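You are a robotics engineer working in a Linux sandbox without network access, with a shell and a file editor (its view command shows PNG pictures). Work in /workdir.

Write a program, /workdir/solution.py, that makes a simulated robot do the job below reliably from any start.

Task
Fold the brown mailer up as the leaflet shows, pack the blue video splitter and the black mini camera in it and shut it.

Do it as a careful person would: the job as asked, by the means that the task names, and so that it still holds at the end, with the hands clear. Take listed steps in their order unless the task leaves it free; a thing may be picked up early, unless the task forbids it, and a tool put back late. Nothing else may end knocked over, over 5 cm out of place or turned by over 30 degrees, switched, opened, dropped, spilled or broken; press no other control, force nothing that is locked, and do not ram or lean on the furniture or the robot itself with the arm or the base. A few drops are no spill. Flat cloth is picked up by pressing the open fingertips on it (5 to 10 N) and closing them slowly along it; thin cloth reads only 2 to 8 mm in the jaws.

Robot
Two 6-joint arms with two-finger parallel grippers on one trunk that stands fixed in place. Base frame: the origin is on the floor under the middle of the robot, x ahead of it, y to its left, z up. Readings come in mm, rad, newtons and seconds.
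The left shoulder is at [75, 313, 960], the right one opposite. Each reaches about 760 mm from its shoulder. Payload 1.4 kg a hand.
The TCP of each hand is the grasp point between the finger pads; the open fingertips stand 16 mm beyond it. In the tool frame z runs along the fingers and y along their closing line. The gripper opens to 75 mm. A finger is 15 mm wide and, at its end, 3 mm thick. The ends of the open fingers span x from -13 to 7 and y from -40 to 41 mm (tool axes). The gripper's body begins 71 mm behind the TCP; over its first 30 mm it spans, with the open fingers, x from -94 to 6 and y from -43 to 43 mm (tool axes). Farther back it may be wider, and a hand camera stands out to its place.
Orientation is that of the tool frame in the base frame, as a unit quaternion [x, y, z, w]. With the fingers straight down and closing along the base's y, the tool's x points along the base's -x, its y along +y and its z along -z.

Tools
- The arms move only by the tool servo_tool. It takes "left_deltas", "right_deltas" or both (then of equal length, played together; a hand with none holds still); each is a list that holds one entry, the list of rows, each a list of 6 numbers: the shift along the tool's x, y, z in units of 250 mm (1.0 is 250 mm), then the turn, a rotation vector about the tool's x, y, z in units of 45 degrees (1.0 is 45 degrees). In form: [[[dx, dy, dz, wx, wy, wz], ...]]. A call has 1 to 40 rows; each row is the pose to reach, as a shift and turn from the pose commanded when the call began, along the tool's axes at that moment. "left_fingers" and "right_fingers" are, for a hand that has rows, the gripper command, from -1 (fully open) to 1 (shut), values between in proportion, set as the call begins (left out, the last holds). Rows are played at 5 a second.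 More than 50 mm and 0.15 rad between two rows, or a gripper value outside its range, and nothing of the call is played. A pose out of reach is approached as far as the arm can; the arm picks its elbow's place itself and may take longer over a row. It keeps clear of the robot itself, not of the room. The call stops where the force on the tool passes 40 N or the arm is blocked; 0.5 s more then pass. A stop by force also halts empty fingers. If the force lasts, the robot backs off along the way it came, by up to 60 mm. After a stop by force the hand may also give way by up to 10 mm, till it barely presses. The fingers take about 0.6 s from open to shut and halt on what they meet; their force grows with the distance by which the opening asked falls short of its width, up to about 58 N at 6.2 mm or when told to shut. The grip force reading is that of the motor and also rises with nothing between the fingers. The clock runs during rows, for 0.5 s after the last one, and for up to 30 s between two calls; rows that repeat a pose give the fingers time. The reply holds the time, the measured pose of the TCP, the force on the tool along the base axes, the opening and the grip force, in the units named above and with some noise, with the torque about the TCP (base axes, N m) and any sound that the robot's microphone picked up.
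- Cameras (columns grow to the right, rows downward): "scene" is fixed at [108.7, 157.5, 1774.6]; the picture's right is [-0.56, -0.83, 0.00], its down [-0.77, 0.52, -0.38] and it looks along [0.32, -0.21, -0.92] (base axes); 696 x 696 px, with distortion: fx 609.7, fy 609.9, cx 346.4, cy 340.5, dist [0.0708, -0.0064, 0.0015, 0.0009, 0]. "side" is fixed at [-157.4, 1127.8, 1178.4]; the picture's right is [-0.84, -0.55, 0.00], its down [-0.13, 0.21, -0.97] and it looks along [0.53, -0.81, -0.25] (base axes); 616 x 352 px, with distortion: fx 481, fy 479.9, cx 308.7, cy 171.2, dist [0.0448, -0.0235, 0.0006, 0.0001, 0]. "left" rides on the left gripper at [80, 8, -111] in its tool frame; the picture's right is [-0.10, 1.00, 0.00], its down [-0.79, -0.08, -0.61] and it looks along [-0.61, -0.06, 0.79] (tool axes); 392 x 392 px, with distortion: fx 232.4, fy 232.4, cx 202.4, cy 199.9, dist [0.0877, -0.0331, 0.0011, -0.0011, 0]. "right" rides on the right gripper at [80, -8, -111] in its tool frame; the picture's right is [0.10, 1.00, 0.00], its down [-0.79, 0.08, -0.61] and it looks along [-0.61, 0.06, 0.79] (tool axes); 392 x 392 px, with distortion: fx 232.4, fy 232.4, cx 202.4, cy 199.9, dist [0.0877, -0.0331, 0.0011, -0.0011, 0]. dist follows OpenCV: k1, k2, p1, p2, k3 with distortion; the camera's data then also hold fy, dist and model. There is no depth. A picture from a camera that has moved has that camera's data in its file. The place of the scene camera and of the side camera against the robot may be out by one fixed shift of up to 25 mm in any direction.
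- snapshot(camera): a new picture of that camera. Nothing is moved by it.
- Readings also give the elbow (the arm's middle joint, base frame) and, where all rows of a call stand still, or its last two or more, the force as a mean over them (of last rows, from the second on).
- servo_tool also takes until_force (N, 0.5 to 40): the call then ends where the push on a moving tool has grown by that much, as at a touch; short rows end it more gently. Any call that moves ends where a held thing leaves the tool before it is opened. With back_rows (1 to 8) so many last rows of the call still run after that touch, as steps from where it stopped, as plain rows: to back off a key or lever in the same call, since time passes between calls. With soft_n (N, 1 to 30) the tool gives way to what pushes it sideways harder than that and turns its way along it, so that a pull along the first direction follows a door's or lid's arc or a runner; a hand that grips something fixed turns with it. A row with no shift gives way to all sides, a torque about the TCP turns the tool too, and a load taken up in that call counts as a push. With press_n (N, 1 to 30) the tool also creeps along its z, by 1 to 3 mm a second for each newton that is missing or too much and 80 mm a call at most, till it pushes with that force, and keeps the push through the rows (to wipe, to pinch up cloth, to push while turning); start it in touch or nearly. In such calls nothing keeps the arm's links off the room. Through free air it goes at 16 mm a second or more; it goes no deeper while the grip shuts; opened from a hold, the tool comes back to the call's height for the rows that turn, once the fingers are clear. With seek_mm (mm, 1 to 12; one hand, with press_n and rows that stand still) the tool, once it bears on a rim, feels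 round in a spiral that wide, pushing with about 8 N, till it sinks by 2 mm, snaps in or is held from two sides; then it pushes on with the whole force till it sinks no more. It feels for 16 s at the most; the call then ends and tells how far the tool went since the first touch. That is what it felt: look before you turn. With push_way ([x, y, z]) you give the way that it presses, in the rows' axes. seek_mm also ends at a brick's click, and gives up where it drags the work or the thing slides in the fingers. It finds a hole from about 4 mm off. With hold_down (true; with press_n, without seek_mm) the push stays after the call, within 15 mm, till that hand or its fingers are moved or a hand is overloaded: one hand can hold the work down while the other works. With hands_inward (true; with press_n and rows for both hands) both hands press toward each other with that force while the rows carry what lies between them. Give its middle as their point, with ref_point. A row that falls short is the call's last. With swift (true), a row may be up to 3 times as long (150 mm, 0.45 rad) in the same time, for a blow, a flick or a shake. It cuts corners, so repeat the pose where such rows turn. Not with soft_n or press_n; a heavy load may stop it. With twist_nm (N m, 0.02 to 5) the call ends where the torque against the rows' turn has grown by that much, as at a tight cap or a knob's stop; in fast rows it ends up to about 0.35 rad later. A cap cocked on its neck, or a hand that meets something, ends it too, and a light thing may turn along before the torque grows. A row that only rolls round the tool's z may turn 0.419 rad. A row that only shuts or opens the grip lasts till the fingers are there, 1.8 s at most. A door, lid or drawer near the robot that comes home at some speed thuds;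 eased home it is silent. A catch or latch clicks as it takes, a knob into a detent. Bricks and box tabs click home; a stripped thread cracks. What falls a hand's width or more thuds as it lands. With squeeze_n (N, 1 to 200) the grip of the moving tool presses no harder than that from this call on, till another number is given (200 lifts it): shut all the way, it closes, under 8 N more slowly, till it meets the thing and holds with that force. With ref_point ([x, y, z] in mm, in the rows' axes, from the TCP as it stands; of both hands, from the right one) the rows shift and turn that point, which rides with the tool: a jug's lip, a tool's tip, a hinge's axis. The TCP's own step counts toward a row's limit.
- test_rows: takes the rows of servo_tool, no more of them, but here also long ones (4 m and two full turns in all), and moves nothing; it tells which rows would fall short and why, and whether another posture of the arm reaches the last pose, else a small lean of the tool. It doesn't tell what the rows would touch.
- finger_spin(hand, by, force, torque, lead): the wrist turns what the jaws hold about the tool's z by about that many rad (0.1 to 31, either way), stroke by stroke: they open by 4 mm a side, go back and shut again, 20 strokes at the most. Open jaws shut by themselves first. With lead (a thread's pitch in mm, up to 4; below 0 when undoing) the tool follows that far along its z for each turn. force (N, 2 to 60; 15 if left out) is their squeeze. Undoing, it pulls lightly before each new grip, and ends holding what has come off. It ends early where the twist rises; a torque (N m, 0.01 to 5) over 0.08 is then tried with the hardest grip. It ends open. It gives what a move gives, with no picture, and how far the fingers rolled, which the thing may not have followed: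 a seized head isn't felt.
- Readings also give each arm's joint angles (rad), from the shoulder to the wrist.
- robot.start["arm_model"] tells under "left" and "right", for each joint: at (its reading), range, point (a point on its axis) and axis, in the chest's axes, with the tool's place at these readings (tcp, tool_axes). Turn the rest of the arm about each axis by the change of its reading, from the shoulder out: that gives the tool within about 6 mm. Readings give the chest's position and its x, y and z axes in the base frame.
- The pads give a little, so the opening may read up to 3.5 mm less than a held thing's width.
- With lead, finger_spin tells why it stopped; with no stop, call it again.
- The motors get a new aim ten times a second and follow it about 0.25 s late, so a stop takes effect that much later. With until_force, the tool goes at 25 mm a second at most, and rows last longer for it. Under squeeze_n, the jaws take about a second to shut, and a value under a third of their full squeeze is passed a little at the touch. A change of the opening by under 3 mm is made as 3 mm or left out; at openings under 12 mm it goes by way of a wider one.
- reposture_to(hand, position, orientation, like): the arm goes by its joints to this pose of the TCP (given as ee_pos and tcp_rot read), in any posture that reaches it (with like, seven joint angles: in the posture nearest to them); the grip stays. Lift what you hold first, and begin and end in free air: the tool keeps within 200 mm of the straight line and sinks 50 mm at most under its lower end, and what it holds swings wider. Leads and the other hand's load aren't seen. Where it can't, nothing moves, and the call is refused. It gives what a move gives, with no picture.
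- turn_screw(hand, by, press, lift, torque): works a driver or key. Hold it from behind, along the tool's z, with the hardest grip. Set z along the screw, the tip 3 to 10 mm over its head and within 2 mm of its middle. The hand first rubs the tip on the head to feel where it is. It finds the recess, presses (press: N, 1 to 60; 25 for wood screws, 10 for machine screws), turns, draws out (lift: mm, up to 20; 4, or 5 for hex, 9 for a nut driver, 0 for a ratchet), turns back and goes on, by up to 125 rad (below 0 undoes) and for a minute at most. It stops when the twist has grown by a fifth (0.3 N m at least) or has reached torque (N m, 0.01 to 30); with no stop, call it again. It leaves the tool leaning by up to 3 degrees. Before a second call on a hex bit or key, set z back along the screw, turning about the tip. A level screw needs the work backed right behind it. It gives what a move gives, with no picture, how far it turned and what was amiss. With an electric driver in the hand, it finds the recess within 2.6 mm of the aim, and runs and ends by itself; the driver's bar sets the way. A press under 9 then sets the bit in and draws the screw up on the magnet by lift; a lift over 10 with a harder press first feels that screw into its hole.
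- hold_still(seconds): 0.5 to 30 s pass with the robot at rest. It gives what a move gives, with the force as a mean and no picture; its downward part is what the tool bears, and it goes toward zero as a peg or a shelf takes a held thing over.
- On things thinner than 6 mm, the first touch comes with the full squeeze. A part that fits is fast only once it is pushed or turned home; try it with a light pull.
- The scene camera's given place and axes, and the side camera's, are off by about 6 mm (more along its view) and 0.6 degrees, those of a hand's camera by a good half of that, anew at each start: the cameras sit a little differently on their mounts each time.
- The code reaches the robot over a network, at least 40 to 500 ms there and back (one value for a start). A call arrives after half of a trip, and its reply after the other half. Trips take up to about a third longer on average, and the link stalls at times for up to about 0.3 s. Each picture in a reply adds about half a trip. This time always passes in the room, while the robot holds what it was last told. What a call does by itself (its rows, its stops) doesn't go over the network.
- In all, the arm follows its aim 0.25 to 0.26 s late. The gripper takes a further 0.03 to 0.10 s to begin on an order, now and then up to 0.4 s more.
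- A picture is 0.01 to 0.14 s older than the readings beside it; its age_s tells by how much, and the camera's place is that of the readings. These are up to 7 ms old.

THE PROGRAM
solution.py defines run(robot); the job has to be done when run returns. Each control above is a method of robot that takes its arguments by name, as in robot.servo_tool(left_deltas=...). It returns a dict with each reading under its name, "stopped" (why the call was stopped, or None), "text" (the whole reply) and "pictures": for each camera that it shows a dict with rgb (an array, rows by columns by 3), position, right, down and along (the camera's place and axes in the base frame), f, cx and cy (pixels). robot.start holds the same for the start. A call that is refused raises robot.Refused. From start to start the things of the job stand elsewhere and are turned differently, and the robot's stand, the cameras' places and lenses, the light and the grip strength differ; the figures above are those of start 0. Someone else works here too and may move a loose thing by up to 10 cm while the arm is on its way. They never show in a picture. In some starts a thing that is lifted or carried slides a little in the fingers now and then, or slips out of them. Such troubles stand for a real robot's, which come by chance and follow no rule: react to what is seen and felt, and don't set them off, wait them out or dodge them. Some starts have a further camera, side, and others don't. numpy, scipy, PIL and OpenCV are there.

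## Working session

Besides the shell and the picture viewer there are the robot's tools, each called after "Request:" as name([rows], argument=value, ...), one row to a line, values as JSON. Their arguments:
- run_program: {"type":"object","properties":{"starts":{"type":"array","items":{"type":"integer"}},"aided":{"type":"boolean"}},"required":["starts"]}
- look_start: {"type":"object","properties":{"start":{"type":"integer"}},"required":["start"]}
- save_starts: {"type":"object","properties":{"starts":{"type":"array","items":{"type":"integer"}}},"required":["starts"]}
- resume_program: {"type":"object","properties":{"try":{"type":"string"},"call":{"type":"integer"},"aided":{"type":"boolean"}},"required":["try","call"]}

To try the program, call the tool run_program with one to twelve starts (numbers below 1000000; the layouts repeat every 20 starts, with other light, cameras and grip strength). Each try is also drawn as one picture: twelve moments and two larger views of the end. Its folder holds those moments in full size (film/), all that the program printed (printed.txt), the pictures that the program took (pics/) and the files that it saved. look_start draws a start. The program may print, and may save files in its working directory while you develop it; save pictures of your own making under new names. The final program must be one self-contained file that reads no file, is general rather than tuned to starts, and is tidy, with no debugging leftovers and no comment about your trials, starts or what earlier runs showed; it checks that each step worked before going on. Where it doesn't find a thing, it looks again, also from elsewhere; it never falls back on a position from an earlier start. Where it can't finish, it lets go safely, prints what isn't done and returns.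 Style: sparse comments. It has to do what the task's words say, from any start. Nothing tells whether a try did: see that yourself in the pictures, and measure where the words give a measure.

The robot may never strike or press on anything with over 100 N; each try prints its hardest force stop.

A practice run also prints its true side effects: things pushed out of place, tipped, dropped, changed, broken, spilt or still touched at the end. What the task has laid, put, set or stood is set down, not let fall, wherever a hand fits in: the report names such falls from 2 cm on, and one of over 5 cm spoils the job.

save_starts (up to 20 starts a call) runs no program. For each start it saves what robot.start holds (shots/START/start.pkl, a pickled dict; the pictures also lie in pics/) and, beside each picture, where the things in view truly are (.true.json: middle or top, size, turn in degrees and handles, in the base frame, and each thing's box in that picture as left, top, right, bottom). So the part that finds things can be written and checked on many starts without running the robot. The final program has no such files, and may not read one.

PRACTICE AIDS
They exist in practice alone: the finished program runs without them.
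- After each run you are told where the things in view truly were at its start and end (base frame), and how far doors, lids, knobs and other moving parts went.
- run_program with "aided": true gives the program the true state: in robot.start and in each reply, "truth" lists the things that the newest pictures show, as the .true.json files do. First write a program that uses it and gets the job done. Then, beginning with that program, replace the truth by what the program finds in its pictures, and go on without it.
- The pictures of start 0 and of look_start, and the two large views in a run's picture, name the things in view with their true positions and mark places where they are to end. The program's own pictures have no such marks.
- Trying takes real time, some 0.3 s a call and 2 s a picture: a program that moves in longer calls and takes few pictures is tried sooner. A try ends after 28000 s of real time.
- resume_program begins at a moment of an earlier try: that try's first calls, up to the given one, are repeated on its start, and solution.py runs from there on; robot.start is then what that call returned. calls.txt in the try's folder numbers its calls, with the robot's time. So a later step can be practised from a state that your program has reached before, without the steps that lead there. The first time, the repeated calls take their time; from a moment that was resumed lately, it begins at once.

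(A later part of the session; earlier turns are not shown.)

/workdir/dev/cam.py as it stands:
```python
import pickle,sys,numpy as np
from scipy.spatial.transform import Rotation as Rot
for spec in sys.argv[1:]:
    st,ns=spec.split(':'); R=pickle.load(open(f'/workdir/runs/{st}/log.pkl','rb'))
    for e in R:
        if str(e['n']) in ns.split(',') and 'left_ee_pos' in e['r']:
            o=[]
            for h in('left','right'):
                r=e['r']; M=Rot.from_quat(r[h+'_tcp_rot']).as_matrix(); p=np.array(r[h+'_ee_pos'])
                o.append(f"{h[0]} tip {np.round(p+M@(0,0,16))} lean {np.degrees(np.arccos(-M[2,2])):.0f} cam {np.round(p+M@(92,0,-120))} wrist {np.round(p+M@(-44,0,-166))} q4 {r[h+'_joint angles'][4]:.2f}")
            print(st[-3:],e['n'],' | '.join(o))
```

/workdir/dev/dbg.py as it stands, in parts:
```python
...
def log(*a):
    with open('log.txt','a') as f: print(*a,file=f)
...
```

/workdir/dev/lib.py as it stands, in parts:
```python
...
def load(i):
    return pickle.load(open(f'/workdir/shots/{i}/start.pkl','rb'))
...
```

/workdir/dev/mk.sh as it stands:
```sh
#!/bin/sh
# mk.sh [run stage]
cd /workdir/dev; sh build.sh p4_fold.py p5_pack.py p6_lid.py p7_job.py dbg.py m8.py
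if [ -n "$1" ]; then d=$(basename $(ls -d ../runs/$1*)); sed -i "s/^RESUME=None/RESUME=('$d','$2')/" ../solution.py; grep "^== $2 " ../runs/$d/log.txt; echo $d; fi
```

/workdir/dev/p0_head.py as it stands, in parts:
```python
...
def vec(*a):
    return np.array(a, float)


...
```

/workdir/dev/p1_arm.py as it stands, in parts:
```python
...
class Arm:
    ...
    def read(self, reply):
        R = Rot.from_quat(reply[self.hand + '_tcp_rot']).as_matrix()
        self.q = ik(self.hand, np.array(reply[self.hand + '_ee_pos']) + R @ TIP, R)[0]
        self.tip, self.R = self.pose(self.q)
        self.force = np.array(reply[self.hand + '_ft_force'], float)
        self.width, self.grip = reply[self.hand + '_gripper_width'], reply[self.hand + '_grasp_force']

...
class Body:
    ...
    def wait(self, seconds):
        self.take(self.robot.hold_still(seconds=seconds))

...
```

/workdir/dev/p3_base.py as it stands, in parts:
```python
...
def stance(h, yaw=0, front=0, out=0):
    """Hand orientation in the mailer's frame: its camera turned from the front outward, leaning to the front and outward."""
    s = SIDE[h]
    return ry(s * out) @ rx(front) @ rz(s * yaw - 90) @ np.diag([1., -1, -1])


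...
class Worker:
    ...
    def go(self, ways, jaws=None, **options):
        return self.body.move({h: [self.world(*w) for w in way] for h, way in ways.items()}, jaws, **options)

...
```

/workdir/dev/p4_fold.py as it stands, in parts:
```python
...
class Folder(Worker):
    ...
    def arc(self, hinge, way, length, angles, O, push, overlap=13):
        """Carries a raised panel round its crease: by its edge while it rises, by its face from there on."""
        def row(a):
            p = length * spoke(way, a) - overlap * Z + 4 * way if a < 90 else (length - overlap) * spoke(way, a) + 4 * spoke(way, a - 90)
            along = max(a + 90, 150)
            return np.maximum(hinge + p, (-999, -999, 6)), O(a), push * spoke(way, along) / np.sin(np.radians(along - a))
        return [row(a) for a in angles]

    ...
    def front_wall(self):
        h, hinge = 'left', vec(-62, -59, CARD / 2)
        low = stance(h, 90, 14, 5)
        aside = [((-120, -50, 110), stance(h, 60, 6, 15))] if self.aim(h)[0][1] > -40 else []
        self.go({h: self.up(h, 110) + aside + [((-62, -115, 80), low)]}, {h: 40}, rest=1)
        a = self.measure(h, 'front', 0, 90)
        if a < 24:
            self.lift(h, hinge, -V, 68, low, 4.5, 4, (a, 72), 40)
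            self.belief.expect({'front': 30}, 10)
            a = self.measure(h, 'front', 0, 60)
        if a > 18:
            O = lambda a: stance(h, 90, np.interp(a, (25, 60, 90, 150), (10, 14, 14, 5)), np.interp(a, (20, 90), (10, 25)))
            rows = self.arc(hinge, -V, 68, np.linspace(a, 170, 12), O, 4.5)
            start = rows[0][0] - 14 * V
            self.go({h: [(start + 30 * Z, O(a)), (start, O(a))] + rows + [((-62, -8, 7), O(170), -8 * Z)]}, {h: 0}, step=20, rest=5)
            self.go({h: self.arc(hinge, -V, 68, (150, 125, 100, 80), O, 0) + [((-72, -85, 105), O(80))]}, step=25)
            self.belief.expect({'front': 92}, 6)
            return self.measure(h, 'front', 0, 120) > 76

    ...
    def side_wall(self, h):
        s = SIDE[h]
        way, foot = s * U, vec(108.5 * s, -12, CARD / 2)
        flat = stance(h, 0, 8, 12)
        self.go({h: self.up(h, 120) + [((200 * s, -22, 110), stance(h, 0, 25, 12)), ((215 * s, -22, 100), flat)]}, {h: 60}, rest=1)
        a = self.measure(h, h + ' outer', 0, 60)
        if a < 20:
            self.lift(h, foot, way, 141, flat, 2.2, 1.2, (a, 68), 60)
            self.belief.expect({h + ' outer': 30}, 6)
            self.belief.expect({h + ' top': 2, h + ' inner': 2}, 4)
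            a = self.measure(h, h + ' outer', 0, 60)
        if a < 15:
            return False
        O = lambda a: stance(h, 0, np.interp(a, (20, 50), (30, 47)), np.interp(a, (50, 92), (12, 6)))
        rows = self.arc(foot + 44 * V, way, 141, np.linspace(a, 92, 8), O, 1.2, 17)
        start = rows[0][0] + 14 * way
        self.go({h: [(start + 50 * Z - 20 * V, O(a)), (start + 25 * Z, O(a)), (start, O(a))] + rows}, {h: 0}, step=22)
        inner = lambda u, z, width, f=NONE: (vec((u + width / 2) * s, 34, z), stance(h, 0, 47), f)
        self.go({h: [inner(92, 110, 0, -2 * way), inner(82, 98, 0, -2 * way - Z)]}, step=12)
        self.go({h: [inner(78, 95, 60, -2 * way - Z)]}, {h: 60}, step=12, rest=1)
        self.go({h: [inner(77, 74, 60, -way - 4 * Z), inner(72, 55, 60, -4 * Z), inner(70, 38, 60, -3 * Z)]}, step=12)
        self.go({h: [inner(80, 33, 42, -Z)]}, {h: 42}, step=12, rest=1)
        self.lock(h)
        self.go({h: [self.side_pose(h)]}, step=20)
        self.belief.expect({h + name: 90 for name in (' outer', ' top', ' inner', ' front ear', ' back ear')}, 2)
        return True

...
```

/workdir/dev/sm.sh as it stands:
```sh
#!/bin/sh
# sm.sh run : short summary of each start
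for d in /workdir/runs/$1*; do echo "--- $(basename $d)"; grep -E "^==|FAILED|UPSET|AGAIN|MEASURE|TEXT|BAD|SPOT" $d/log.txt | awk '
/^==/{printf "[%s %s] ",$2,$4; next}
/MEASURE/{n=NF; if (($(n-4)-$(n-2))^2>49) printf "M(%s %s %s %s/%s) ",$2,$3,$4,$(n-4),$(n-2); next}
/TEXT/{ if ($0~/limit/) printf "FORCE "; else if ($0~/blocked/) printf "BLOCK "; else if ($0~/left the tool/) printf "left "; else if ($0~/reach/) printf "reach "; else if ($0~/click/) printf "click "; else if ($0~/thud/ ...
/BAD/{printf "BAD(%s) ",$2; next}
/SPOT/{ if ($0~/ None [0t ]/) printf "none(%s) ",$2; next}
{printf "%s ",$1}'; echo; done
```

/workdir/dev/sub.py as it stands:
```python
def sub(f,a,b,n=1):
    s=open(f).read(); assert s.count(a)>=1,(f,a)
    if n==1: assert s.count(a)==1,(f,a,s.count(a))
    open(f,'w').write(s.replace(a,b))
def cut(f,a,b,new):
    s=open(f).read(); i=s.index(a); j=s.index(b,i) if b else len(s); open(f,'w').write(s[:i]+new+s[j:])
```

```bash
cd /workdir/dev; python3 cam.py 033_start213:151,152,153,154 032_start204:157,158,159,160 032_start201:154,155,156,157; python3 -c "
from PIL import Image
im=Image.open('/workdir/runs/033_start213/film/10_293s.png'); print(im.size)"
```

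```text
213 151 l tip [452.  89. 779.] lean 52 cam [289.  95. 791.] wrist [337.  97. 926.] q4 -0.47 | r tip [ 442. -105.  771.] lean 46 cam [ 280. -112.  799.] wrist [ 342. -114.  929.] q4 -0.38
213 152 l tip [445.  90. 766.] lean 50 cam [282.  97. 782.] wrist [333.  96. 916.] q4 -0.48 | r tip [ 442. -105.  771.] lean 46 cam [ 281. -112.  799.] wrist [ 342. -114.  929.] q4 -0.38
213 153 l tip [442.  92. 759.] lean 49 cam [279.  99. 778.] wrist [333.  97. 911.] q4 -0.48 | r tip [ 442. -105.  771.] lean 46 cam [ 281. -112.  799.] wrist [ 342. -114.  929.] q4 -0.38
213 154 l tip [452.  89. 777.] lean 54 cam [288.  93. 783.] wrist [331.  97. 920.] q4 -0.56 | r tip [ 442. -105.  771.] lean 46 cam [ 281. -112.  799.] wrist [ 342. -115.  929.] q4 -0.38
204 157 l tip [425. 170. 764.] lean 45 cam [264. 163. 796.] wrist [329. 158. 924.] q4 -0.41 | r tip [426. -44. 759.] lean 41 cam [267. -42. 801.] wrist [339. -43. 925.] q4 -0.08
204 158 l tip [426. 170. 764.] lean 45 cam [265. 164. 796.] wrist [329. 159. 924.] q4 -0.42 | r tip [426. -44. 759.] lean 41 cam [267. -42. 801.] wrist [339. -43. 925.] q4 -0.08
204 159 l tip [417. 171. 747.] lean 43 cam [257. 167. 785.] wrist [326. 161. 911.] q4 -0.44 | r tip [426. -44. 759.] lean 41 cam [267. -42. 800.] wrist [339. -43. 925.] q4 -0.09
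204 160 l tip [421. 168. 754.] lean 46 cam [260. 162. 784.] wrist [322. 158. 913.] q4 -0.50 | r tip [426. -44. 759.] lean 41 cam [267. -42. 800.] wrist [339. -43. 925.] q4 -0.09
201 154 l tip [445. 138. 766.] lean 46 cam [284. 128. 795.] wrist [346. 133. 925.] q4 -0.37 | r tip [437. -63. 777.] lean 46 cam [276. -74. 806.] wrist [338. -74. 935.] q4 -0.27
201 155 l tip [439. 139. 754.] lean 44 cam [279. 131. 787.] wrist [344. 135. 915.] q4 -0.38 | r tip [437. -63. 776.] lean 46 cam [276. -74. 806.] wrist [339. -73. 935.] q4 -0.27
201 156 l tip [436. 142. 749.] lean 43 cam [276. 133. 785.] wrist [343. 136. 912.] q4 -0.38 | r tip [437. -63. 776.] lean 46 cam [276. -74. 806.] wrist [339. -73. 935.] q4 -0.27
201 157 l tip [445. 136. 762.] lean 48 cam [283. 125. 785.] wrist [340. 136. 916.] q4 -0.48 | r tip [437. -63. 777.] lean 46 cam [276. -74. 806.] wrist [338. -74. 935.] q4 -0.27
(640, 400)
```

View /workdir/runs/033_start213/film/10_293s.png

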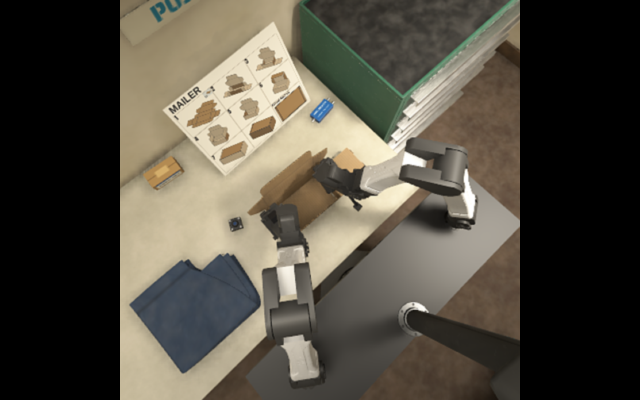

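```bash
cd /workdir/dev; python3 - <<'E'
from sub import *
cut('p4_fold.py',"        self.go({h: [inner(92, 110, 0, -2 * way), inner(82","        self.go({h: [inner(80, 33, 42","""        self.go({h: [inner(92, 110, 0, -2 * way), inner(85, 96, 0, -2 * way - Z)]}, step=12)
        self.go({h: [inner(84, 92, 60, -way - 2 * Z)]}, {h: 60}, step=12, rest=1)
        self.go({h: [inner(87, 76, 60, -way - 6 * Z)]}, step=12, rest=1)
        self.go({h: [inner(85, 66, 60, -way - 6.5 * Z)]}, step=12, rest=1)
        self.go({h: [inner(75, 53, 60, -4.5 * Z)]}, step=12, rest=1)
        self.go({h: [inner(70, 38, 60, -3 * Z)]}, step=12)
""")
E
sh mk.sh 032_start213 sides
```

```text
== sides call 138 wall 590
032_start213
```

Request:
resume_program(try="032_start213", call=138, aided=true)

```text
start 213: the program ran to its end; ended at 339 s after 49 calls; force stops 0; side effects: none; picture: runs/034_start213/film.png
truly, at the start (base frame, mm): brown mailer middle [376.0, 4.0, 741.0], turned -97.0 degrees; blue video splitter middle [643.0, -294.0, 750.0], turned -82.0 degrees; brown mailer inside top [380.0, 3.0, 743.0], turned -97.0 degrees; black mini camera middle [660.0, 191.0, 751.0], turned 100.0 degrees; folded work shorts middle [408.0, 428.0, 764.0], turned -89.0 degrees; folded work shorts middle [402.0, 419.0, 748.0], turned -91.0 degrees; top tool cabinet drawer middle [551.0, -750.0, 872.0], slid to 0.0 (shut 0.0, open 375.0); brown mailer left inner wall middle [403.0, 219.0, 741.0], turned to 0.0 degrees (shut 90.0, open 0.0); second tool cabinet drawer middle [551.0, -750.0, 779.0], slid to 0.0 (shut 0.0, open 375.0); brown mailer left wall top middle [398.0, 182.0, 741.0], turned to 0.0 degrees (shut 90.0, open 0.0); brown mailer right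 inner wall middle [348.0, -211.0, 741.0], turned to 0.0 degrees (shut 90.0, open 0.0); brown mailer left front ear middle [301.0, 146.0, 741.0], turned to -0.0 degrees (shut 90.0, open 0.0); brown mailer left outer wall middle [394.0, 145.0, 741.0], turned to -0.0 degrees (shut 90.0, open 0.0); brown mailer right wall top middle [353.0, -175.0, 741.0], turned to 0.0 degrees (shut 90.0, open 0.0); third tool cabinet drawer middle [551.0, -750.0, 685.0], slid to 0.0 (shut 0.0, open 375.0); brown mailer right outer wall middle [358.0, -137.0, 741.0], turned to -0.0 degrees (shut 90.0, open 0.0)
truly, at the end (base frame, mm): brown mailer middle [409.0, -5.0, 741.0], turned -100.0 degrees; blue video splitter middle [643.0, -294.0, 750.0], turned -82.0 degrees; brown mailer inside top [412.0, -6.0, 743.0], turned -100.0 degrees; black mini camera middle [531.0, 205.0, 751.0], turned 66.0 degrees; folded work shorts middle [408.0, 428.0, 764.0], turned -89.0 degrees; folded work shorts middle [402.0, 419.0, 748.0], turned -91.0 degrees; brown mailer right inner wall middle [372.0, -217.0, 763.0], turned to 0.0 degrees (shut 90.0, open 0.0); brown mailer right wall top middle [378.0, -181.0, 756.0], turned to 0.1 degrees (shut 90.0, open 0.0); brown mailer right lid wing middle [464.0, -139.0, 866.0], turned to -1.5 degrees (shut 90.0, open 0.0); brown mailer right outer wall middle [385.0, -145.0, 748.0], turned to 11.4 degrees (shut 90.0, open 0.0)
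truly, parts that move: top tool cabinet drawer slides from 0 (shut) to 375 (open) mm: 0 at the start, 0 to 0 on the way, 0 at the end; brown mailer left inner wall turns from 90 (shut) to 0 (open) degrees: 0 at the start, 0 to 118.7 on the way, 109.4 at the end; second tool cabinet drawer slides from 0 (shut) to 375 (open) mm: 0 at the start, 0 to 0 on the way, 0 at the end; brown mailer left wall top turns from 90 (shut) to 0 (open) degrees: 0 at the start, 0 to 74.9 on the way, 69.6 at the end; brown mailer right inner wall turns from 90 (shut) to 0 (open) degrees: 0 at the start, 0 to 0 on the way, 0 at the end; brown mailer left front ear turns from 90 (shut) to 0 (open) degrees: -0 at the start, -0 to 93.8 on the way, 89.6 at the end; brown mailer left outer wall turns from 90 (shut) to 0 (open) degrees: -0 at the start, -0 to 90.4 on the way, 89.9 at the end; brown mailer right wall top turns from 90 (shut) to 0 (open) degrees: 0 at the start, 0 to 0.1 on the way, 0.1 at the end
Stopped at: lock the left wall. Not done: lock the side walls
```

```bash
cd /workdir/dev; cat > sw.sh <<'E'
#!/bin/sh
grep -E "^side_wall:(1[6-9]|2[0-9]|3[0-9]) |^lock|TEXT|FAIL" /workdir/runs/$1*/log.txt | sed -E 's/ (lbe|rbe|l)=[-0-9]*//g; s/@.*//; s/side_wall//; s/ (low|row|rfe|lfe|bw)=(89|90|91)//g' | cut -c1-130
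E
sh sw.sh 034
```

```text
:16 #145 271s L -103,35,128 e5,3,2 F-3,-3,2 w0/45 liw=6 low=87 lwt=7 row=16 
:18 #146 273s L -76,39,104 e9,5,8 F-3,-2,3 w0/44 lfe=92 liw=14 lwt=35 row=16 
:19 #147 274s L -112,34,93 e2,-0,1 F1,2,0 w60/0 lfe=92 liw=9 lwt=48 row=16 
:20 #148 276s L -112,33,74 e5,-1,-2 F0,0,7 w61/0 lfe=94 liw=22 lwt=68 row=16 
:21 #149 277s L -108,30,60 e7,-4,-6 F-1,1,4 w61/0 lfe=93 liw=49 lwt=72 row=16 
:22 #150 278s L -103,30,46 e2,-4,-7 F-1,-1,4 w61/0 lfe=92 liw=69 lwt=69 row=16 
:23 #151 279s L -99,31,33 e1,-3,-5 F-1,-2,2 w61/0 liw=75 low=88 lwt=68 row=16 
:24 #152 280s L -96,31,32 e5,-3,-1 F-0,-1,3 w42/1 liw=82 low=88 lwt=67 row=16 
lock:6 #153 282s L -104,32,31 e1,-2,-1 F-0,-1,3 w8/59 liw=113 lwt=66 row=16 
lock:7 #154 283s L -103,32,32 e2,-2,-0 F-0,-1,2 w10/10 liw=113 lwt=65 row=16 
lock:10 #155 285s L -104,27,19 e1,-7,-2 F-2,-3,23 w9/6 liw=116 lwt=63 row=16 
lock:10 #156 287s L -106,23,12 e-1,-11,-7 F-0,-2,29 w9/6 liw=115 lwt=65 row=16 
lock:11 #157 289s L -102,32,28 e3,10,12 F-1,2,5 w9/7 liw=114 lwt=65 row=16 
lock:12 #158 290s L -99,34,33 e6,0,0 F1,-2,-2 w30/0 liw=101 lwt=56 row=16 
lock:6 #159 291s L -105,35,33 e0,1,1 F-1,-3,0 w8/58 liw=118 lwt=62 row=16 
lock:7 #160 292s L -105,35,33 e0,1,1 F-1,-2,0 w9/10 liw=118 lwt=62 row=16 
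lock:10 #161 295s L -105,29,19 e0,-5,-2 F0,-3,23 w9/6 liw=114 lwt=66 row=16 
lock:10 #162 296s L -106,25,12 e-1,-9,-7 F1,-2,28 w9/6 liw=113 lwt=67 row=16 
lock:11 #163 298s L -102,34,28 e4,10,12 F1,2,7 w9/7 liw=112 lwt=68 row=16 
lock:12 #164 299s L -99,36,34 e6,2,1 F2,-2,-1 w30/0 liw=102 lwt=56 row=16 
lock:6 #165 301s L -105,36,33 e0,2,1 F0,-1,1 w8/59 liw=119 lwt=61 row=16 
lock:7 #166 302s L -105,36,33 e0,2,1 F0,-2,2 w9/10 liw=119 lwt=61 row=16 
lock:10 #167 304s L -104,30,19 e1,-4,-2 F1,-3,23 w9/5 liw=113 lwt=67 row=16 
lock:10 #168 306s L -106,25,12 e-1,-9,-7 F3,-1,27 w9/6 liw=112 lwt=68 row=16 
lock:11 #169 308s L -102,35,28 e4,10,12 F-1,3,5 w9/7 liw=110 lwt=70 row=16 
lock:12 #170 309s L -101,35,34 e4,1,1 F0,-1,-2 w30/0 liw=103 lwt=57 row=16 
lock:6 #171 310s L -105,36,33 e0,2,1 F0,-1,2 w8/59 liw=119 lwt=61 row=16 
lock:7 #172 312s L -105,36,33 e0,2,1 F-1,-2,2 w9/10 liw=119 lwt=61 row=16 
lock:10 #173 314s L -105,29,18 e0,-5,-3 F1,-2,22 w9/7 liw=111 lwt=69 row=16 
lock:10 #174 316s L -105,25,11 e-0,-9,-8 F1,-1,28 w9/7 liw=109 lwt=71 row=16 
lock:11 #175 318s L -102,34,27 e3,10,12 F0,6,3 w9/8 liw=108 lwt=72 row=16 
lock:12 #176 319s L -100,35,34 e5,1,1 F1,1,-3 w30/0 liw=101 lwt=57 row=16 
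lock:6 #177 320s L -105,36,33 e0,2,1 F0,-1,2 w8/59 liw=118 lwt=62 row=16 
lock:7 #178 321s L -105,35,33 e0,1,1 F-0,-2,2 w9/10 liw=118 lwt=62 row=16 
lock:10 #179 324s L -105,28,18 e-0,-6,-3 F1,-1,22 w9/6 liw=109 lwt=71 row=16 
lock:10 #180 325s L -106,25,11 e-1,-9,-8 F1,-0,26 w9/6 liw=108 lwt=72 row=16 
lock:11 #181 327s L -102,34,27 e4,10,12 F1,4,4 w10/8 liw=105 lwt=75 row=16 
lock:12 #182 328s L -106,32,31 e-1,-2,-2 F-0,-0,-3 w30/0 liw=106 lwt=73 row=16 
FAILED
```

```bash
cd /workdir/dev; cat > ears.py <<'E'
import pickle,sys,numpy as np
for spec in sys.argv[1:]:
    st,a,b=spec.split(':'); R=pickle.load(open(f'/workdir/runs/{st}/log.pkl','rb')); print(st)
    for e in R:
        if int(a)<=e['n']<=int(b) and 'truth' in e['r']:
            t=e['r']['truth']; t=t['things'] if isinstance(t,dict) else t; d={k['name'][13:]:k for k in t if 'mailer' in k['name']}
            tilt=lambda n:('%.1f'%np.degrees(np.arcsin(d[n]['axis'][0]))) if n in d else '-'
            now=lambda n:d[n]['now'] if n in d else '-'
            print(' ',e['n'],'front tilt',tilt('left front ear'),'back tilt',tilt('left back ear'),'lwt',now('left wall top'),'liw',now('left inner wall'),'low',now('left outer wall'),'lfe',now('left front ear'),'lbe',now('left back ear'),'pivots',[d[n]['pivot'] for n in ('left outer wall','left inner wall') if n in d], d.get('',{}).get('tilt'))
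E
python3 ears.py 034_start213:145:156 030_start62:122:129 032_start202:151:158 032_start201:148:155
```

```text
034_start213
  145 front tilt - back tilt 0.0 lwt 7.1 liw 6.4 low 87.1 lfe - lbe 92.1 pivots [[425.0, 103.0, 741.0], [425.0, 106.0, 816.0]] 0
  146 front tilt 9.8 back tilt 0.0 lwt 34.6 liw 13.5 low 90.4 lfe 91.6 lbe 92.1 pivots [[425.0, 103.0, 741.0], [425.0, 99.0, 815.0]] 0
  147 front tilt 9.8 back tilt 0.0 lwt 48.0 liw 9.3 low 90.4 lfe 91.9 lbe 92.2 pivots [[425.0, 103.0, 741.0], [425.0, 98.0, 814.0]] 0
  148 front tilt 9.8 back tilt 0.0 lwt 67.6 liw 21.8 low 90.4 lfe 93.8 lbe 92.2 pivots [[425.0, 103.0, 741.0], [425.0, 96.0, 812.0]] 0
  149 front tilt 9.8 back tilt 0.0 lwt 72.2 liw 49.2 low 89.5 lfe 93.3 lbe 92.2 pivots [[425.0, 103.0, 741.0], [425.0, 97.0, 812.0]] 0
  150 front tilt 9.8 back tilt 0.0 lwt 69.1 liw 69.3 low 89.3 lfe 91.9 lbe 92.2 pivots [[425.0, 103.0, 741.0], [425.0, 98.0, 812.0]] 0
  151 front tilt 9.8 back tilt 0.0 lwt 68.0 liw 75.4 low 88.3 lfe 89.1 lbe 92.2 pivots [[425.0, 103.0, 741.0], [425.0, 99.0, 812.0]] 0
  152 front tilt 9.8 back tilt 0.0 lwt 66.8 liw 81.9 low 88.5 lfe 89.2 lbe 92.2 pivots [[425.0, 103.0, 741.0], [425.0, 99.0, 812.0]] 0
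  153 front tilt 9.2 back tilt 0.0 lwt 66.5 liw 113.4 low 90.0 lfe 90.0 lbe 89.6 pivots [[425.0, 103.0, 741.0], [425.0, 97.0, 812.0]] 0
  154 front tilt 8.6 back tilt 0.0 lwt 65.3 liw 113.1 low 90.1 lfe 90.2 lbe 89.6 pivots [[425.0, 103.0, 742.0], [425.0, 97.0, 812.0]] 0
  155 front tilt 8.0 back tilt 0.0 lwt 63.2 liw 116.5 low 90.3 lfe 90.0 lbe 89.8 pivots [[425.0, 103.0, 741.0], [425.0, 97.0, 813.0]] 0
  156 front tilt 8.0 back tilt 0.0 lwt 65.0 liw 114.8 low 90.2 lfe 90.0 lbe 89.8 pivots [[425.0, 103.0, 741.0], [425.0, 97.0, 812.0]] 0
030_start62
  122 front tilt 4.6 back tilt - lwt 6.6 liw 6.0 low 88.2 lfe 93.6 lbe - pivots [[374.0, 215.0, 742.0], [374.0, 216.0, 816.0]] 0
  123 front tilt 5.2 back tilt 0.0 lwt 39.4 liw 13.5 low 90.4 lfe 93.6 lbe 90.1 pivots [[374.0, 215.0, 742.0], [374.0, 210.0, 815.0]] 0
  124 front tilt 5.2 back tilt 0.0 lwt 49.0 liw 10.4 low 90.2 lfe 93.6 lbe 90.2 pivots [[373.0, 214.0, 742.0], [373.0, 209.0, 814.0]] 0
  125 front tilt 4.0 back tilt 0.0 lwt 96.4 liw 37.2 low 89.7 lfe 92.4 lbe 90.2 pivots [[373.0, 214.0, 742.0], [373.0, 208.0, 809.0]] 0
  126 front tilt 4.0 back tilt -0.6 lwt 97.5 liw 45.4 low 88.8 lfe 89.7 lbe 89.5 pivots [[375.0, 215.0, 742.0], [376.0, 210.0, 809.0]] 0
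  127 front tilt 4.0 back tilt -0.6 lwt 67.8 liw 112.2 low 90.0 lfe 89.6 lbe 89.6 pivots [[380.0, 214.0, 741.0], [381.0, 207.0, 812.0]] 0
  128 front tilt 4.0 back tilt -0.6 lwt 68.0 liw 111.9 low 90.0 lfe 89.6 lbe 89.6 pivots [[380.0, 214.0, 742.0], [381.0, 207.0, 812.0]] 0
  129 front tilt 2.3 back tilt -0.6 lwt 90.3 liw 90.1 low 89.6 lfe 89.5 lbe 89.5 pivots [[380.0, 214.0, 741.0], [381.0, 207.0, 809.0]] 0
032_start202
  151 front tilt - back tilt 0.0 lwt 6.7 liw 6.1 low 88.3 lfe - lbe 89.4 pivots [[395.0, 208.0, 742.0], [395.0, 210.0, 816.0]] 0
  152 front tilt 5.2 back tilt 0.0 lwt 39.2 liw 13.6 low 90.4 lfe 93.9 lbe 90.1 pivots [[395.0, 208.0, 742.0], [395.0, 204.0, 815.0]] 0
  153 front tilt 5.2 back tilt 0.0 lwt 50.8 liw 10.1 low 90.4 lfe 93.9 lbe 90.2 pivots [[395.0, 208.0, 742.0], [396.0, 203.0, 814.0]] 0
  154 front tilt 4.6 back tilt 0.0 lwt 95.3 liw 43.5 low 89.8 lfe 92.4 lbe 90.2 pivots [[395.0, 208.0, 742.0], [396.0, 202.0, 809.0]] 0
  155 front tilt 4.0 back tilt 0.0 lwt 97.2 liw 49.7 low 88.9 lfe 89.8 lbe 89.7 pivots [[395.0, 208.0, 742.0], [396.0, 203.0, 809.0]] 0
  156 front tilt 4.0 back tilt 0.0 lwt 68.7 liw 111.3 low 90.0 lfe 89.6 lbe 89.6 pivots [[399.0, 208.0, 741.0], [400.0, 202.0, 812.0]] 0
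  157 front tilt 4.0 back tilt 0.0 lwt 68.8 liw 111.2 low 90.0 lfe 89.6 lbe 89.6 pivots [[399.0, 208.0, 741.0], [400.0, 202.0, 812.0]] 0
  158 front tilt 2.3 back tilt -0.6 lwt 89.4 liw 91.0 low 89.6 lfe 89.5 lbe 89.5 pivots [[399.0, 208.0, 741.0], [400.0, 202.0, 810.0]] 0
032_start201
  148 front tilt - back tilt 0.6 lwt 6.6 liw 6.0 low 88.1 lfe - lbe 90.7 pivots [[413.0, 140.0, 742.0], [413.0, 141.0, 816.0]] 0
  149 front tilt 8.6 back tilt 0.6 lwt 35.2 liw 13.5 low 90.4 lfe 90.5 lbe 90.7 pivots [[413.0, 139.0, 742.0], [413.0, 135.0, 815.0]] 0
  150 front tilt 8.6 back tilt 0.6 lwt 42.8 liw 12.3 low 90.4 lfe 90.5 lbe 90.7 pivots [[413.0, 139.0, 742.0], [413.0, 134.0, 814.0]] 0
  151 front tilt 8.6 back tilt 0.6 lwt 57.4 liw 87.2 low 87.9 lfe 89.1 lbe 90.7 pivots [[413.0, 139.0, 742.0], [413.0, 136.0, 813.0]] 0
  152 front tilt 8.6 back tilt 0.6 lwt 55.3 liw 95.3 low 88.4 lfe 89.2 lbe 90.7 pivots [[413.0, 139.0, 742.0], [413.0, 136.0, 814.0]] 0
  153 front tilt 8.6 back tilt 0.6 lwt 57.4 liw 122.1 low 90.4 lfe 90.0 lbe 89.9 pivots [[413.0, 140.0, 742.0], [414.0, 133.0, 813.0]] 0
  154 front tilt 8.6 back tilt 0.6 lwt 58.6 liw 120.7 low 90.4 lfe 90.0 lbe 90.0 pivots [[414.0, 140.0, 742.0], [414.0, 133.0, 813.0]] 0
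  155 front tilt 8.0 back tilt 0.0 lwt 61.8 liw 117.9 low 90.3 lfe 90.0 lbe 89.9 pivots [[414.0, 140.0, 741.0], [414.0, 133.0, 813.0]] 0
```

```bash
cd /workdir/dev; cat > fw.py <<'E'
import pickle,sys,numpy as np,re
for st in sys.argv[1:]:
    R=pickle.load(open(f'/workdir/runs/{st}/log.pkl','rb')); L=open(f'/workdir/runs/{st}/log.txt').read()
    name={int(m[2]):m[1] for m in re.finditer(r'^(\S+) #(\d+)',L,re.M)}
    a=int(re.search(r'== front call (\d+)',L)[1]); b=int(re.search(r'== sides call (\d+)',L)[1])+8
    out=[];last=None
    for e in R:
        if a<=e['n']<=b and 'truth' in e['r']:
            t=e['r']['truth']; t=t['things'] if isinstance(t,dict) else t; d={k['name'][13:]:k for k in t if 'mailer' in k['name']}
            if 'front wall' in d:
                f=d['front wall']['now']
                if last is None or abs(f-last)>.9: out.append(f"{name.get(e['n'],'?')}@{e['r'].get('time_s',0):.0f}={f:.0f}"); last=f
    print(st,' '.join(out[3:]))
E
python3 fw.py 030_start62 030_start20 032_start202 032_start214 032_start213 032_start201 032_start211 032_start219
```

```text
030_start62 front_wall:14@132=162 front_wall:15@134=85 pinch_fron:6@141=89 leave_fron:2@186=90 leave_fron:3@188=86
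030_start20 lift:10@168=24 front_wall:14@174=161 front_wall:15@177=85 pinch_fron:6@184=89 leave_fron:3@239=85
032_start202 lift:10@193=22 front_wall:14@200=161 front_wall:15@202=85 pinch_fron:6@210=90 leave_fron:2@260=91 leave_fron:3@262=86 side_wall:4@299=85
032_start214 front_wall:14@194=161 front_wall:15@196=84 pinch_fron:6@204=89 take:2@247=90 leave_fron:3@254=85
032_start213 lift:10@162=31 front_wall:14@168=156 front_wall:15@170=81 pinch_fron:6@176=88 leave_fron:3@202=89 leave_fron:3@223=82 lift:7@259=80
032_start201 front_wall:14@155=160 front_wall:15@157=81 pinch_fron:6@163=89 take:2@200=90 leave_fron:3@205=82
032_start211 front_wall:14@223=154 front_wall:15@225=82 pinch_fron:6@232=89 leave_fron:3@284=82
032_start219 lift:10@153=30 front_wall:14@159=160 front_wall:15@161=81 pinch_fron:6@167=88 leave_fron:3@191=89 leave_fron:3@210=82 side_wall:4@242=81
```

```bash
cd /workdir/dev; for s in 030_start62 030_start20 032_start202 032_start214 032_start213 032_start201 032_start211 032_start219 032_start204; do grep -E "^front_wall:14|^square_up:9" ../runs/$s/log.txt | cut -c1-130; done
```

```text
front_wall:14 #70 132s L -57,-4,23 e5,4,16 F-1,-4,23 w0/41 bw=43 fw=162 l=-1 lbe=90 lfe=-78 rbe=93 rfe=-78 @395,104,-90
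front_wall:14 #82 174s L -59,-8,21 e3,-0,14 F-1,-4,20 w0/44 bw=44 fw=161 l=-1 lbe=89 lfe=-77 rbe=91 rfe=-77 @391,86,-93
square_up:9 #86 176s R 58,23,-7 e6,-10,-10 F0,-2,23 w31/0 bw=59 fw=14 lbe=89 rbe=93 @430,96,-87
front_wall:14 #96 200s L -57,-6,23 e5,2,16 F-2,-3,22 w0/41 bw=45 fw=161 l=-1 lbe=89 lfe=-78 rbe=93 rfe=-78 @433,96,-88
square_up:9 #88 171s R 57,30,2 e5,-3,-1 F3,-3,26 w31/0 bw=58 fw=12 l=-1 lbe=90 rbe=91 @417,92,-90
front_wall:14 #98 194s L -57,-10,22 e5,-2,15 F-2,-3,20 w0/43 bw=46 fw=161 l=-1 lbe=90 lfe=-76 rbe=91 rfe=-76 @419,93,-91
square_up:9 #80 146s R 56,26,-2 e4,-7,-5 F-1,3,26 w31/0 bw=59 fw=15 lbe=89 rbe=90 @436,-14,-89
front_wall:14 #90 168s L -56,-10,24 e6,-2,17 F-1,-2,18 w0/45 bw=46 fw=156 l=-1 lbe=89 lfe=-57 rbe=90 rfe=-57 @438,-13,-90
square_up:9 #80 135s R 56,26,-5 e4,-7,-8 F-2,3,23 w31/0 bw=59 fw=13 l=-1 lbe=90 rbe=90 @432,21,-88
front_wall:14 #90 155s L -59,-6,24 e3,2,17 F-1,-1,16 w0/39 bw=45 fw=160 l=-1 lbe=90 lfe=-72 rbe=90 rfe=-72 @436,23,-91
square_up:9 #97 200s R 56,29,3 e4,-4,-0 F-1,0,26 w31/0 bw=58 fw=15 lbe=89 rbe=89 @428,-22,-91
front_wall:14 #107 223s L -58,-13,24 e4,-5,17 F-2,-4,19 w0/42 bw=46 fw=154 l=-1 lbe=89 lfe=-51 rbe=89 rfe=-51 @430,-21,-92
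square_up:9 #80 139s R 56,27,-2 e4,-6,-5 F-1,-0,24 w31/0 bw=59 fw=13 lbe=90 rbe=91 @428,58,-89
front_wall:14 #90 159s L -57,-7,23 e5,1,16 F-1,-2,16 w0/39 bw=45 fw=160 l=-1 lbe=90 lfe=-71 rbe=90 rfe=-71 @433,59,-92
square_up:9 #87 145s R 56,26,-0 e4,-7,-3 F1,-2,26 w31/0 bw=58 fw=14 lbe=89 rbe=92 @416,57,-88
front_wall:14 #97 164s L -57,-7,23 e5,1,16 F-1,-3,19 w0/43 bw=45 fw=161 l=-1 lbe=89 lfe=-77 rbe=92 rfe=-77 @423,59,-91
```

```bash
cd /workdir/dev; cp old/p4_fold.py /tmp/p4_032.py; cp m8.py /tmp/m8.py; cat >> m8.py <<'E'
_fw=Folder.front_wall
def _f(self):
    r=_fw(self); h='left'; hinge=vec(-62,-59,1.5)
    O = lambda a: stance(h, 90, np.interp(a, (25, 60, 90, 150), (10, 14, 14, 5)), np.interp(a, (20, 90), (10, 25)))
    for force,v,dwell in ((8,-8,0),(8,-8,0),(8,-8,10),(14,-2,0),(14,-2,25)):
        rows=self.arc(hinge,-V,68,np.linspace(78,170,8),O,4.5); start=rows[0][0]-14*V
        self.go({h:[(start+30*Z,O(80)),(start,O(80))]+rows+[((-62,v,7),O(170),-force*Z)]},{h:0},step=20,rest=5)
        if dwell: self.body.wait(dwell)
        self.go({h: self.arc(hinge, -V, 68, (150, 125, 100, 80), O, 0) + [((-72, -85, 105), O(80))]}, step=25)
        self.body.wait(3)
    self.body.wait(20)
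    return True
Folder.front_wall=_f
UNTIL='front'
E
sh mk.sh 032_start213 front
```

```text
== front call 83 wall 328
032_start213
```

Request:
resume_program(try="032_start213", call=83, aided=true)

```text
start 213: the program ran to its end; ended at 281 s after 27 calls; force stops 0; side effects: post box is still touched; picture: runs/035_start213/film.png
truly, at the start (base frame, mm): brown mailer middle [376.0, 4.0, 741.0], turned -97.0 degrees; blue video splitter middle [643.0, -294.0, 750.0], turned -82.0 degrees; brown mailer inside top [380.0, 3.0, 743.0], turned -97.0 degrees; black mini camera middle [660.0, 191.0, 751.0], turned 100.0 degrees; folded work shorts middle [408.0, 428.0, 764.0], turned -89.0 degrees; folded work shorts middle [402.0, 419.0, 748.0], turned -91.0 degrees; top tool cabinet drawer middle [551.0, -750.0, 872.0], slid to 0.0 (shut 0.0, open 375.0); brown mailer left inner wall middle [403.0, 219.0, 741.0], turned to 0.0 degrees (shut 90.0, open 0.0); second tool cabinet drawer middle [551.0, -750.0, 779.0], slid to 0.0 (shut 0.0, open 375.0); brown mailer left wall top middle [398.0, 182.0, 741.0], turned to 0.0 degrees (shut 90.0, open 0.0); brown mailer right inner wall middle [348.0, -211.0, 741.0], turned to 0.0 degrees (shut 90.0, open 0.0); brown mailer left front ear middle [301.0, 146.0, 741.0], turned to -0.0 degrees (shut 90.0, open 0.0); brown mailer left outer wall middle [394.0, 145.0, 741.0], turned to -0.0 degrees (shut 90.0, open 0.0); brown mailer right wall top middle [353.0, -175.0, 741.0], turned to 0.0 degrees (shut 90.0, open 0.0); third tool cabinet drawer middle [551.0, -750.0, 685.0], slid to 0.0 (shut 0.0, open 375.0); brown mailer right outer wall middle [358.0, -137.0, 741.0], turned to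 -0.0 degrees (shut 90.0, open 0.0)
truly, at the end (base frame, mm): brown mailer middle [437.0, -14.0, 741.0], turned -90.0 degrees; blue video splitter middle [643.0, -294.0, 750.0], turned -82.0 degrees; brown mailer inside top [441.0, -14.0, 743.0], turned -90.0 degrees; black mini camera middle [531.0, 205.0, 751.0], turned 66.0 degrees; brown mailer right back ear middle [501.0, -119.0, 783.0], turned to 89.7 degrees (shut 90.0, open 0.0); brown mailer back wall middle [520.0, -13.0, 766.0], turned to 45.0 degrees (shut 90.0, open 0.0); brown mailer right outer wall middle [438.0, -156.0, 742.0], turned to 0.1 degrees (shut 90.0, open 0.0); brown mailer left front ear middle [356.0, 110.0, 771.0], turned to -42.2 degrees (shut 90.0, open 0.0); brown mailer front wall middle [374.0, -14.0, 775.0], turned to 82.1 degrees (shut 90.0, open 0.0); brown mailer right wall top middle [438.0, -194.0, 742.0], turned to -0.1 degrees (shut 90.0, open 0.0); brown mailer right front ear middle [356.0, -138.0, 771.0], turned to -43.6 degrees (shut 90.0, open 0.0); brown mailer lid middle [586.0, -13.0, 829.0], turned to -1.0 degrees (shut 90.0, open 0.0); brown mailer right lid wing middle [587.0, -136.0, 829.0], turned to -1.2 degrees (shut 90.0, open 0.0); brown mailer left outer wall middle [437.0, 129.0, 742.0], turned to 0.0 degrees (shut 90.0, open 0.0); brown mailer right inner wall middle [438.0, -230.0, 742.0], turned to -0.0 degrees (shut 90.0, open 0.0); brown mailer left back ear middle [500.0, 92.0, 783.0], turned to 89.1 degrees (shut 90.0, open 0.0)
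truly, parts that move: top tool cabinet drawer slides from 0 (shut) to 375 (open) mm: 0 at the start, 0 to 0 on the way, 0 at the end; brown mailer left inner wall turns from 90 (shut) to 0 (open) degrees: 0 at the start, 0 to 0 on the way, -0 at the end; second tool cabinet drawer slides from 0 (shut) to 375 (open) mm: 0 at the start, 0 to 0 on the way, 0 at the end; brown mailer left wall top turns from 90 (shut) to 0 (open) degrees: 0 at the start, 0 to 0 on the way, -0 at the end; brown mailer right inner wall turns from 90 (shut) to 0 (open) degrees: 0 at the start, 0 to 0 on the way, -0 at the end; brown mailer left front ear turns from 90 (shut) to 0 (open) degrees: -0 at the start, -78.8 to 0.1 on the way, -42.2 at the end; brown mailer left outer wall turns from 90 (shut) to 0 (open) degrees: -0 at the start, -0 to 0.2 on the way, 0 at the end; brown mailer right wall top turns from 90 (shut) to 0 (open) degrees: 0 at the start, -0.1 to 0 on the way, -0.1 at the end
The mailer is packed and shut.
```

```bash
cd /workdir/dev; cp /tmp/m8.py m8.py; grep -E "^(_f|wait|front_wall:1[45])" ../runs/035*/log.txt | sed -E 's/ (lbe|rbe|l|bw)=[-0-9]*//g' | cut -c1-120
```

```text
front_wall:14 #90 167s L -57,-10,22 e5,-2,15 F-1,-2,17 w0/45 fw=158 lfe=-65 rfe=-65 @438,-13,-90
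front_wall:15 #91 170s L -73,-85,106 e-1,0,1 F-0,0,-3 w0/45 fw=81 lfe=-34 rfe=-34 @438,-13,-90
_f:5 #93 175s L -59,-2,22 e3,6,15 F-2,-2,16 w0/45 fw=161 lfe=-77 rfe=-77 @438,-13,-90
_f:7 #94 177s L -72,-84,106 e0,1,1 F-0,0,-2 w0/45 fw=89 lfe=-39 rfe=-39 @438,-13,-90
wait #95 181s  fw=89 lfe=-39 rfe=-39 @438,-13,-90
_f:5 #96 185s L -59,-1,22 e3,7,15 F-1,-2,17 w0/45 fw=161 lfe=-78 rfe=-78 @438,-13,-90
_f:7 #97 188s L -73,-85,106 e-1,-0,1 F-1,0,-2 w0/44 fw=93 lfe=-41 rfe=-41 @438,-13,-90
wait #98 191s  fw=93 lfe=-41 rfe=-41 @438,-13,-90
_f:5 #99 196s L -71,-13,3 e-9,-5,-4 F-0,1,11 w0/44 fw=93 lfe=-41 rfe=-41 @438,-13,-90
wait #100 206s  fw=93 lfe=-41 rfe=-41 @438,-13,-90
_f:7 #101 209s L -76,-82,106 e-4,3,1 F1,1,-2 w0/45 fw=82 lfe=-41 rfe=-42 @438,-14,-90
wait #102 212s  fw=82 lfe=-41 rfe=-42 @438,-14,-90
_f:5 #103 217s L -61,-1,20 e1,1,13 F-2,-5,23 w0/45 fw=162 lfe=-79 rfe=-79 @438,-14,-90
_f:7 #104 220s L -72,-85,105 e-0,0,-0 F-0,0,-2 w0/44 fw=95 lfe=-43 rfe=-43 @438,-14,-90
wait #105 223s  fw=95 lfe=-43 rfe=-43 @438,-14,-90
_f:5 #106 228s L -73,-14,2 e-11,-12,-5 F-1,-2,16 w0/45 fw=95 lfe=-43 rfe=-43 @438,-14,-90
wait #107 254s  fw=95 lfe=-43 rfe=-43 @438,-14,-90
_f:7 #108 256s L -74,-84,105 e-2,1,-0 F-1,0,-1 w0/45 fw=82 lfe=-42 rfe=-44 @437,-14,-90
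wait #109 260s  fw=82 lfe=-42 rfe=-44 @437,-14,-90
wait #110 281s  fw=82 lfe=-42 rfe=-44 @437,-14,-90
```

```bash
cd /workdir/dev; python3 - <<'E'
from sub import *
cut('p4_fold.py',"        self.go({h: [inner(92, 110, 0, -2 * way), inner(85","        self.go({h: [inner(80, 33, 42","""        self.go({h: [inner(92, 110, 0, -2 * way), inner(84, 97, 0, -2 * way - Z)]}, step=12)
        self.go({h: [inner(81, 94, 60, -way - 1.5 * Z)]}, {h: 60}, step=12, rest=1)
        self.go({h: [inner(82, 75, 60, -way - 5 * Z), inner(74, 55, 60, -4.5 * Z), inner(70, 38, 60, -3 * Z)]}, step=12)
""")
sub('p4_fold.py',"[((-62, -8, 7), O(170), -8 * Z)]}, {h: 0}, step=20, rest=5)","[((-62, -4, 7), O(170), -8 * Z)]}, {h: 0}, step=20, rest=25)")
E
sh mk.sh 032_start213 front
```

```text
== front call 83 wall 328
032_start213
```

Request:
resume_program(try="032_start213", call=83, aided=true)

```text
start 213: the program ran to its end; ended at 344 s after 104 calls; force stops 1, the hardest at 40 N; side effects: none; picture: runs/036_start213/film.png
truly, at the start (base frame, mm): brown mailer middle [376.0, 4.0, 741.0], turned -97.0 degrees; blue video splitter middle [643.0, -294.0, 750.0], turned -82.0 degrees; brown mailer inside top [380.0, 3.0, 743.0], turned -97.0 degrees; black mini camera middle [660.0, 191.0, 751.0], turned 100.0 degrees; folded work shorts middle [408.0, 428.0, 764.0], turned -89.0 degrees; folded work shorts middle [402.0, 419.0, 748.0], turned -91.0 degrees; top tool cabinet drawer middle [551.0, -750.0, 872.0], slid to 0.0 (shut 0.0, open 375.0); brown mailer left inner wall middle [403.0, 219.0, 741.0], turned to 0.0 degrees (shut 90.0, open 0.0); second tool cabinet drawer middle [551.0, -750.0, 779.0], slid to 0.0 (shut 0.0, open 375.0); brown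 mailer left wall top middle [398.0, 182.0, 741.0], turned to 0.0 degrees (shut 90.0, open 0.0); brown mailer right inner wall middle [348.0, -211.0, 741.0], turned to 0.0 degrees (shut 90.0, open 0.0); brown mailer left front ear middle [301.0, 146.0, 741.0], turned to -0.0 degrees (shut 90.0, open 0.0); brown mailer left outer wall middle [394.0, 145.0, 741.0], turned to -0.0 degrees (shut 90.0, open 0.0); brown mailer right wall top middle [353.0, -175.0, 741.0], turned to 0.0 degrees (shut 90.0, open 0.0); third tool cabinet drawer middle [551.0, -750.0, 685.0], slid to 0.0 (shut 0.0, open 375.0); brown mailer right outer wall middle [358.0, -137.0, 741.0], turned to -0.0 degrees (shut 90.0, open 0.0)
truly, at the end (base frame, mm): brown mailer middle [428.0, -5.0, 741.0], turned -91.0 degrees; blue video splitter middle [643.0, -294.0, 750.0], turned -82.0 degrees; brown mailer inside top [432.0, -5.0, 743.0], turned -91.0 degrees; black mini camera middle [531.0, 205.0, 751.0], turned 66.0 degrees; folded work shorts middle [408.0, 428.0, 764.0], turned -89.0 degrees; folded work shorts middle [402.0, 419.0, 748.0], turned -91.0 degrees
truly, parts that move: top tool cabinet drawer slides from 0 (shut) to 375 (open) mm: 0 at the start, 0 to 0 on the way, 0 at the end; brown mailer left inner wall turns from 90 (shut) to 0 (open) degrees: 0 at the start, 0 to 105.7 on the way, 90.7 at the end; second tool cabinet drawer slides from 0 (shut) to 375 (open) mm: 0 at the start, 0 to 0 on the way, 0 at the end; brown mailer left wall top turns from 90 (shut) to 0 (open) degrees: 0 at the start, 0 to 97.9 on the way, 88.7 at the end; brown mailer right inner wall turns from 90 (shut) to 0 (open) degrees: 0 at the start, 0 to 111 on the way, 96.5 at the end; brown mailer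 left front ear turns from 90 (shut) to 0 (open) degrees: -0 at the start, -75.5 to 172 on the way, 89.5 at the end; brown mailer left outer wall turns from 90 (shut) to 0 (open) degrees: -0 at the start, -0 to 90.4 on the way, 89.6 at the end; brown mailer right wall top turns from 90 (shut) to 0 (open) degrees: 0 at the start, -0.1 to 98.1 on the way, 82.8 at the end
The mailer is packed and shut.
```

```bash
cd /workdir/dev; sh sm.sh 036; grep -E "^(front_wall:1[45]|leave_fron:3)|MEASURE.*front" ../runs/036*/log.txt | sed -E 's/ (lbe|rbe|l|bw)=[-0-9]*//g' | cut -c1-120; sh sw.sh 036
```

```text
--- 036_start213
[front 83] [fears 93] [hold 117] [sides 139] M(left left outer 24/nan) FORCE click M(right right outer 24/nan) click [end 187] 
  MEASURE left front 16 true 15 lead 20.3
  MEASURE left front 30 true 30 lead 21.1
front_wall:14 #91 172s L -57,-8,20 e5,-4,13 F-1,-3,15 w0/45 fw=160 lfe=-76 rfe=-76 @438,-13,-90
front_wall:15 #92 174s L -72,-85,106 e-0,-0,1 F-0,-1,-2 w0/45 fw=93 lfe=-41 rfe=-41 @438,-13,-90
  MEASURE left front 94 true 93 lead 11.8
  MEASURE right right front ear 93 true 93 lead 11.1
leave_fron:3 #111 206s L -74,-55,40 e-0,-1,-1 F1,-0,1 w45/0 fw=90 lfe=-41 rfe=93 @433,-15,-92
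  MEASURE left left front ear 93 true 93 lead 15.3
leave_fron:3 #123 226s R 73,-60,39 e-0,-2,-2 F1,-1,1 w45/0 fw=90 lfe=93 rfe=93 @430,-14,-91
:16 #146 275s L -103,36,129 e5,4,3 F-2,-1,0 w0/44 liw=7 low=87 lwt=7 row=16 
:18 #147 276s L -76,39,105 e8,5,8 F-3,-1,3 w0/45 liw=14 lwt=34 row=16 
:19 #148 278s L -108,36,96 e3,2,2 F2,3,0 w60/0 liw=10 lwt=48 row=16 
:20 #149 280s L -97,31,35 e3,-3,-3 F-1,-1,3 w61/0 liw=41 lwt=98 row=16 
:21 #150 281s L -94,33,34 e7,-1,1 F0,-1,3 w42/0 liw=44 lwt=98 row=16 
   TEXT ['stopped in row 3 (right hand): the force on the tool passed its limit at 40 N (the readings are from after the stop); th
lock:6 #151 282s L -104,36,36 e0,0,0 F-1,-1,0 w8/58 liw=106 lwt=75 row=15 
lock:11 #152 284s R 108,22,26 e-5,-5,-3 F-2,2,12 w2/59 liw=106 lwt=74 row=15 
lock:11 #153 284s L -105,37,37 e-0,0,-3 F-0,-1,-4 w8/59 liw=106 lwt=75 row=15 
lock:12 #154 286s L -105,32,32 e-0,-2,-1 F0,-0,2 w30/0 liw=104 lwt=76 row=15 
lock:6 #155 287s L -104,32,30 e1,-2,-2 F-1,0,2 w8/59 liw=104 lwt=77 row=15 
lock:7 #156 288s L -104,32,30 e1,-2,-2 F0,-2,3 w9/10 liw=104 lwt=77 row=15 
   TEXT ['heard: click, click']
lock:10 #157 290s L -105,25,16 e0,-9,-5 F0,-1,24 w9/6 liw=90 lwt=90 row=15 
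lock:11 #158 292s L -102,30,24 e2,5,5 F1,3,1 w10/6 liw=90 lwt=90 row=15 
lock:12 #159 293s L -103,32,31 e2,-2,-2 F-0,-0,-3 w30/0 liw=90 lwt=90 row=15 
:23 #160 294s L -104,-12,48 e1,-4,-2 F-0,0,-1 w30/0 liw=90 lwt=90 row=15 
:16 #172 319s R 102,35,130 e-6,3,4 F3,-3,1 w0/43 fw=89 liw=91 lwt=90 riw=6 row=88 rwt=7 
:18 #173 321s R 74,39,105 e-10,5,8 F5,-3,4 w0/43 liw=91 lwt=90 riw=14 rwt=36 
:19 #174 322s R 104,36,98 e-7,2,4 F-0,2,1 w60/0 liw=91 lwt=90 riw=10 rwt=49 
:20 #175 324s R 98,31,35 e-2,-3,-3 F1,-2,2 w60/0 bw=88 liw=91 lwt=90 riw=42 rwt=98 
:21 #176 326s R 95,33,34 e-6,-1,1 F2,-0,4 w42/1 bw=88 liw=91 lwt=90 riw=46 rwt=98 
lock:6 #177 327s R 101,37,37 e-4,3,5 F-1,-0,3 w8/59 liw=91 lwt=90 riw=111 rwt=69 
lock:7 #178 328s R 100,36,37 e-5,2,5 F1,-1,4 w9/10 liw=91 lwt=90 riw=111 rwt=69 
   TEXT ['heard: click, click']
lock:10 #179 330s R 102,28,18 e-3,-6,-3 F-2,-0,20 w9/6 liw=91 lwt=90 riw=98 rwt=83 
lock:11 #180 332s R 99,33,27 e-3,4,5 F-0,4,-1 w10/6 liw=91 lwt=90 riw=97 rwt=83 
lock:12 #181 333s R 104,34,36 e-1,0,3 F0,-1,-2 w30/0 liw=91 lwt=90 riw=96 rwt=83 
:23 #182 334s R 105,-8,51 e-0,0,1 F-1,2,-2 w30/0 liw=91 lwt=90 riw=96 rwt=83 
```

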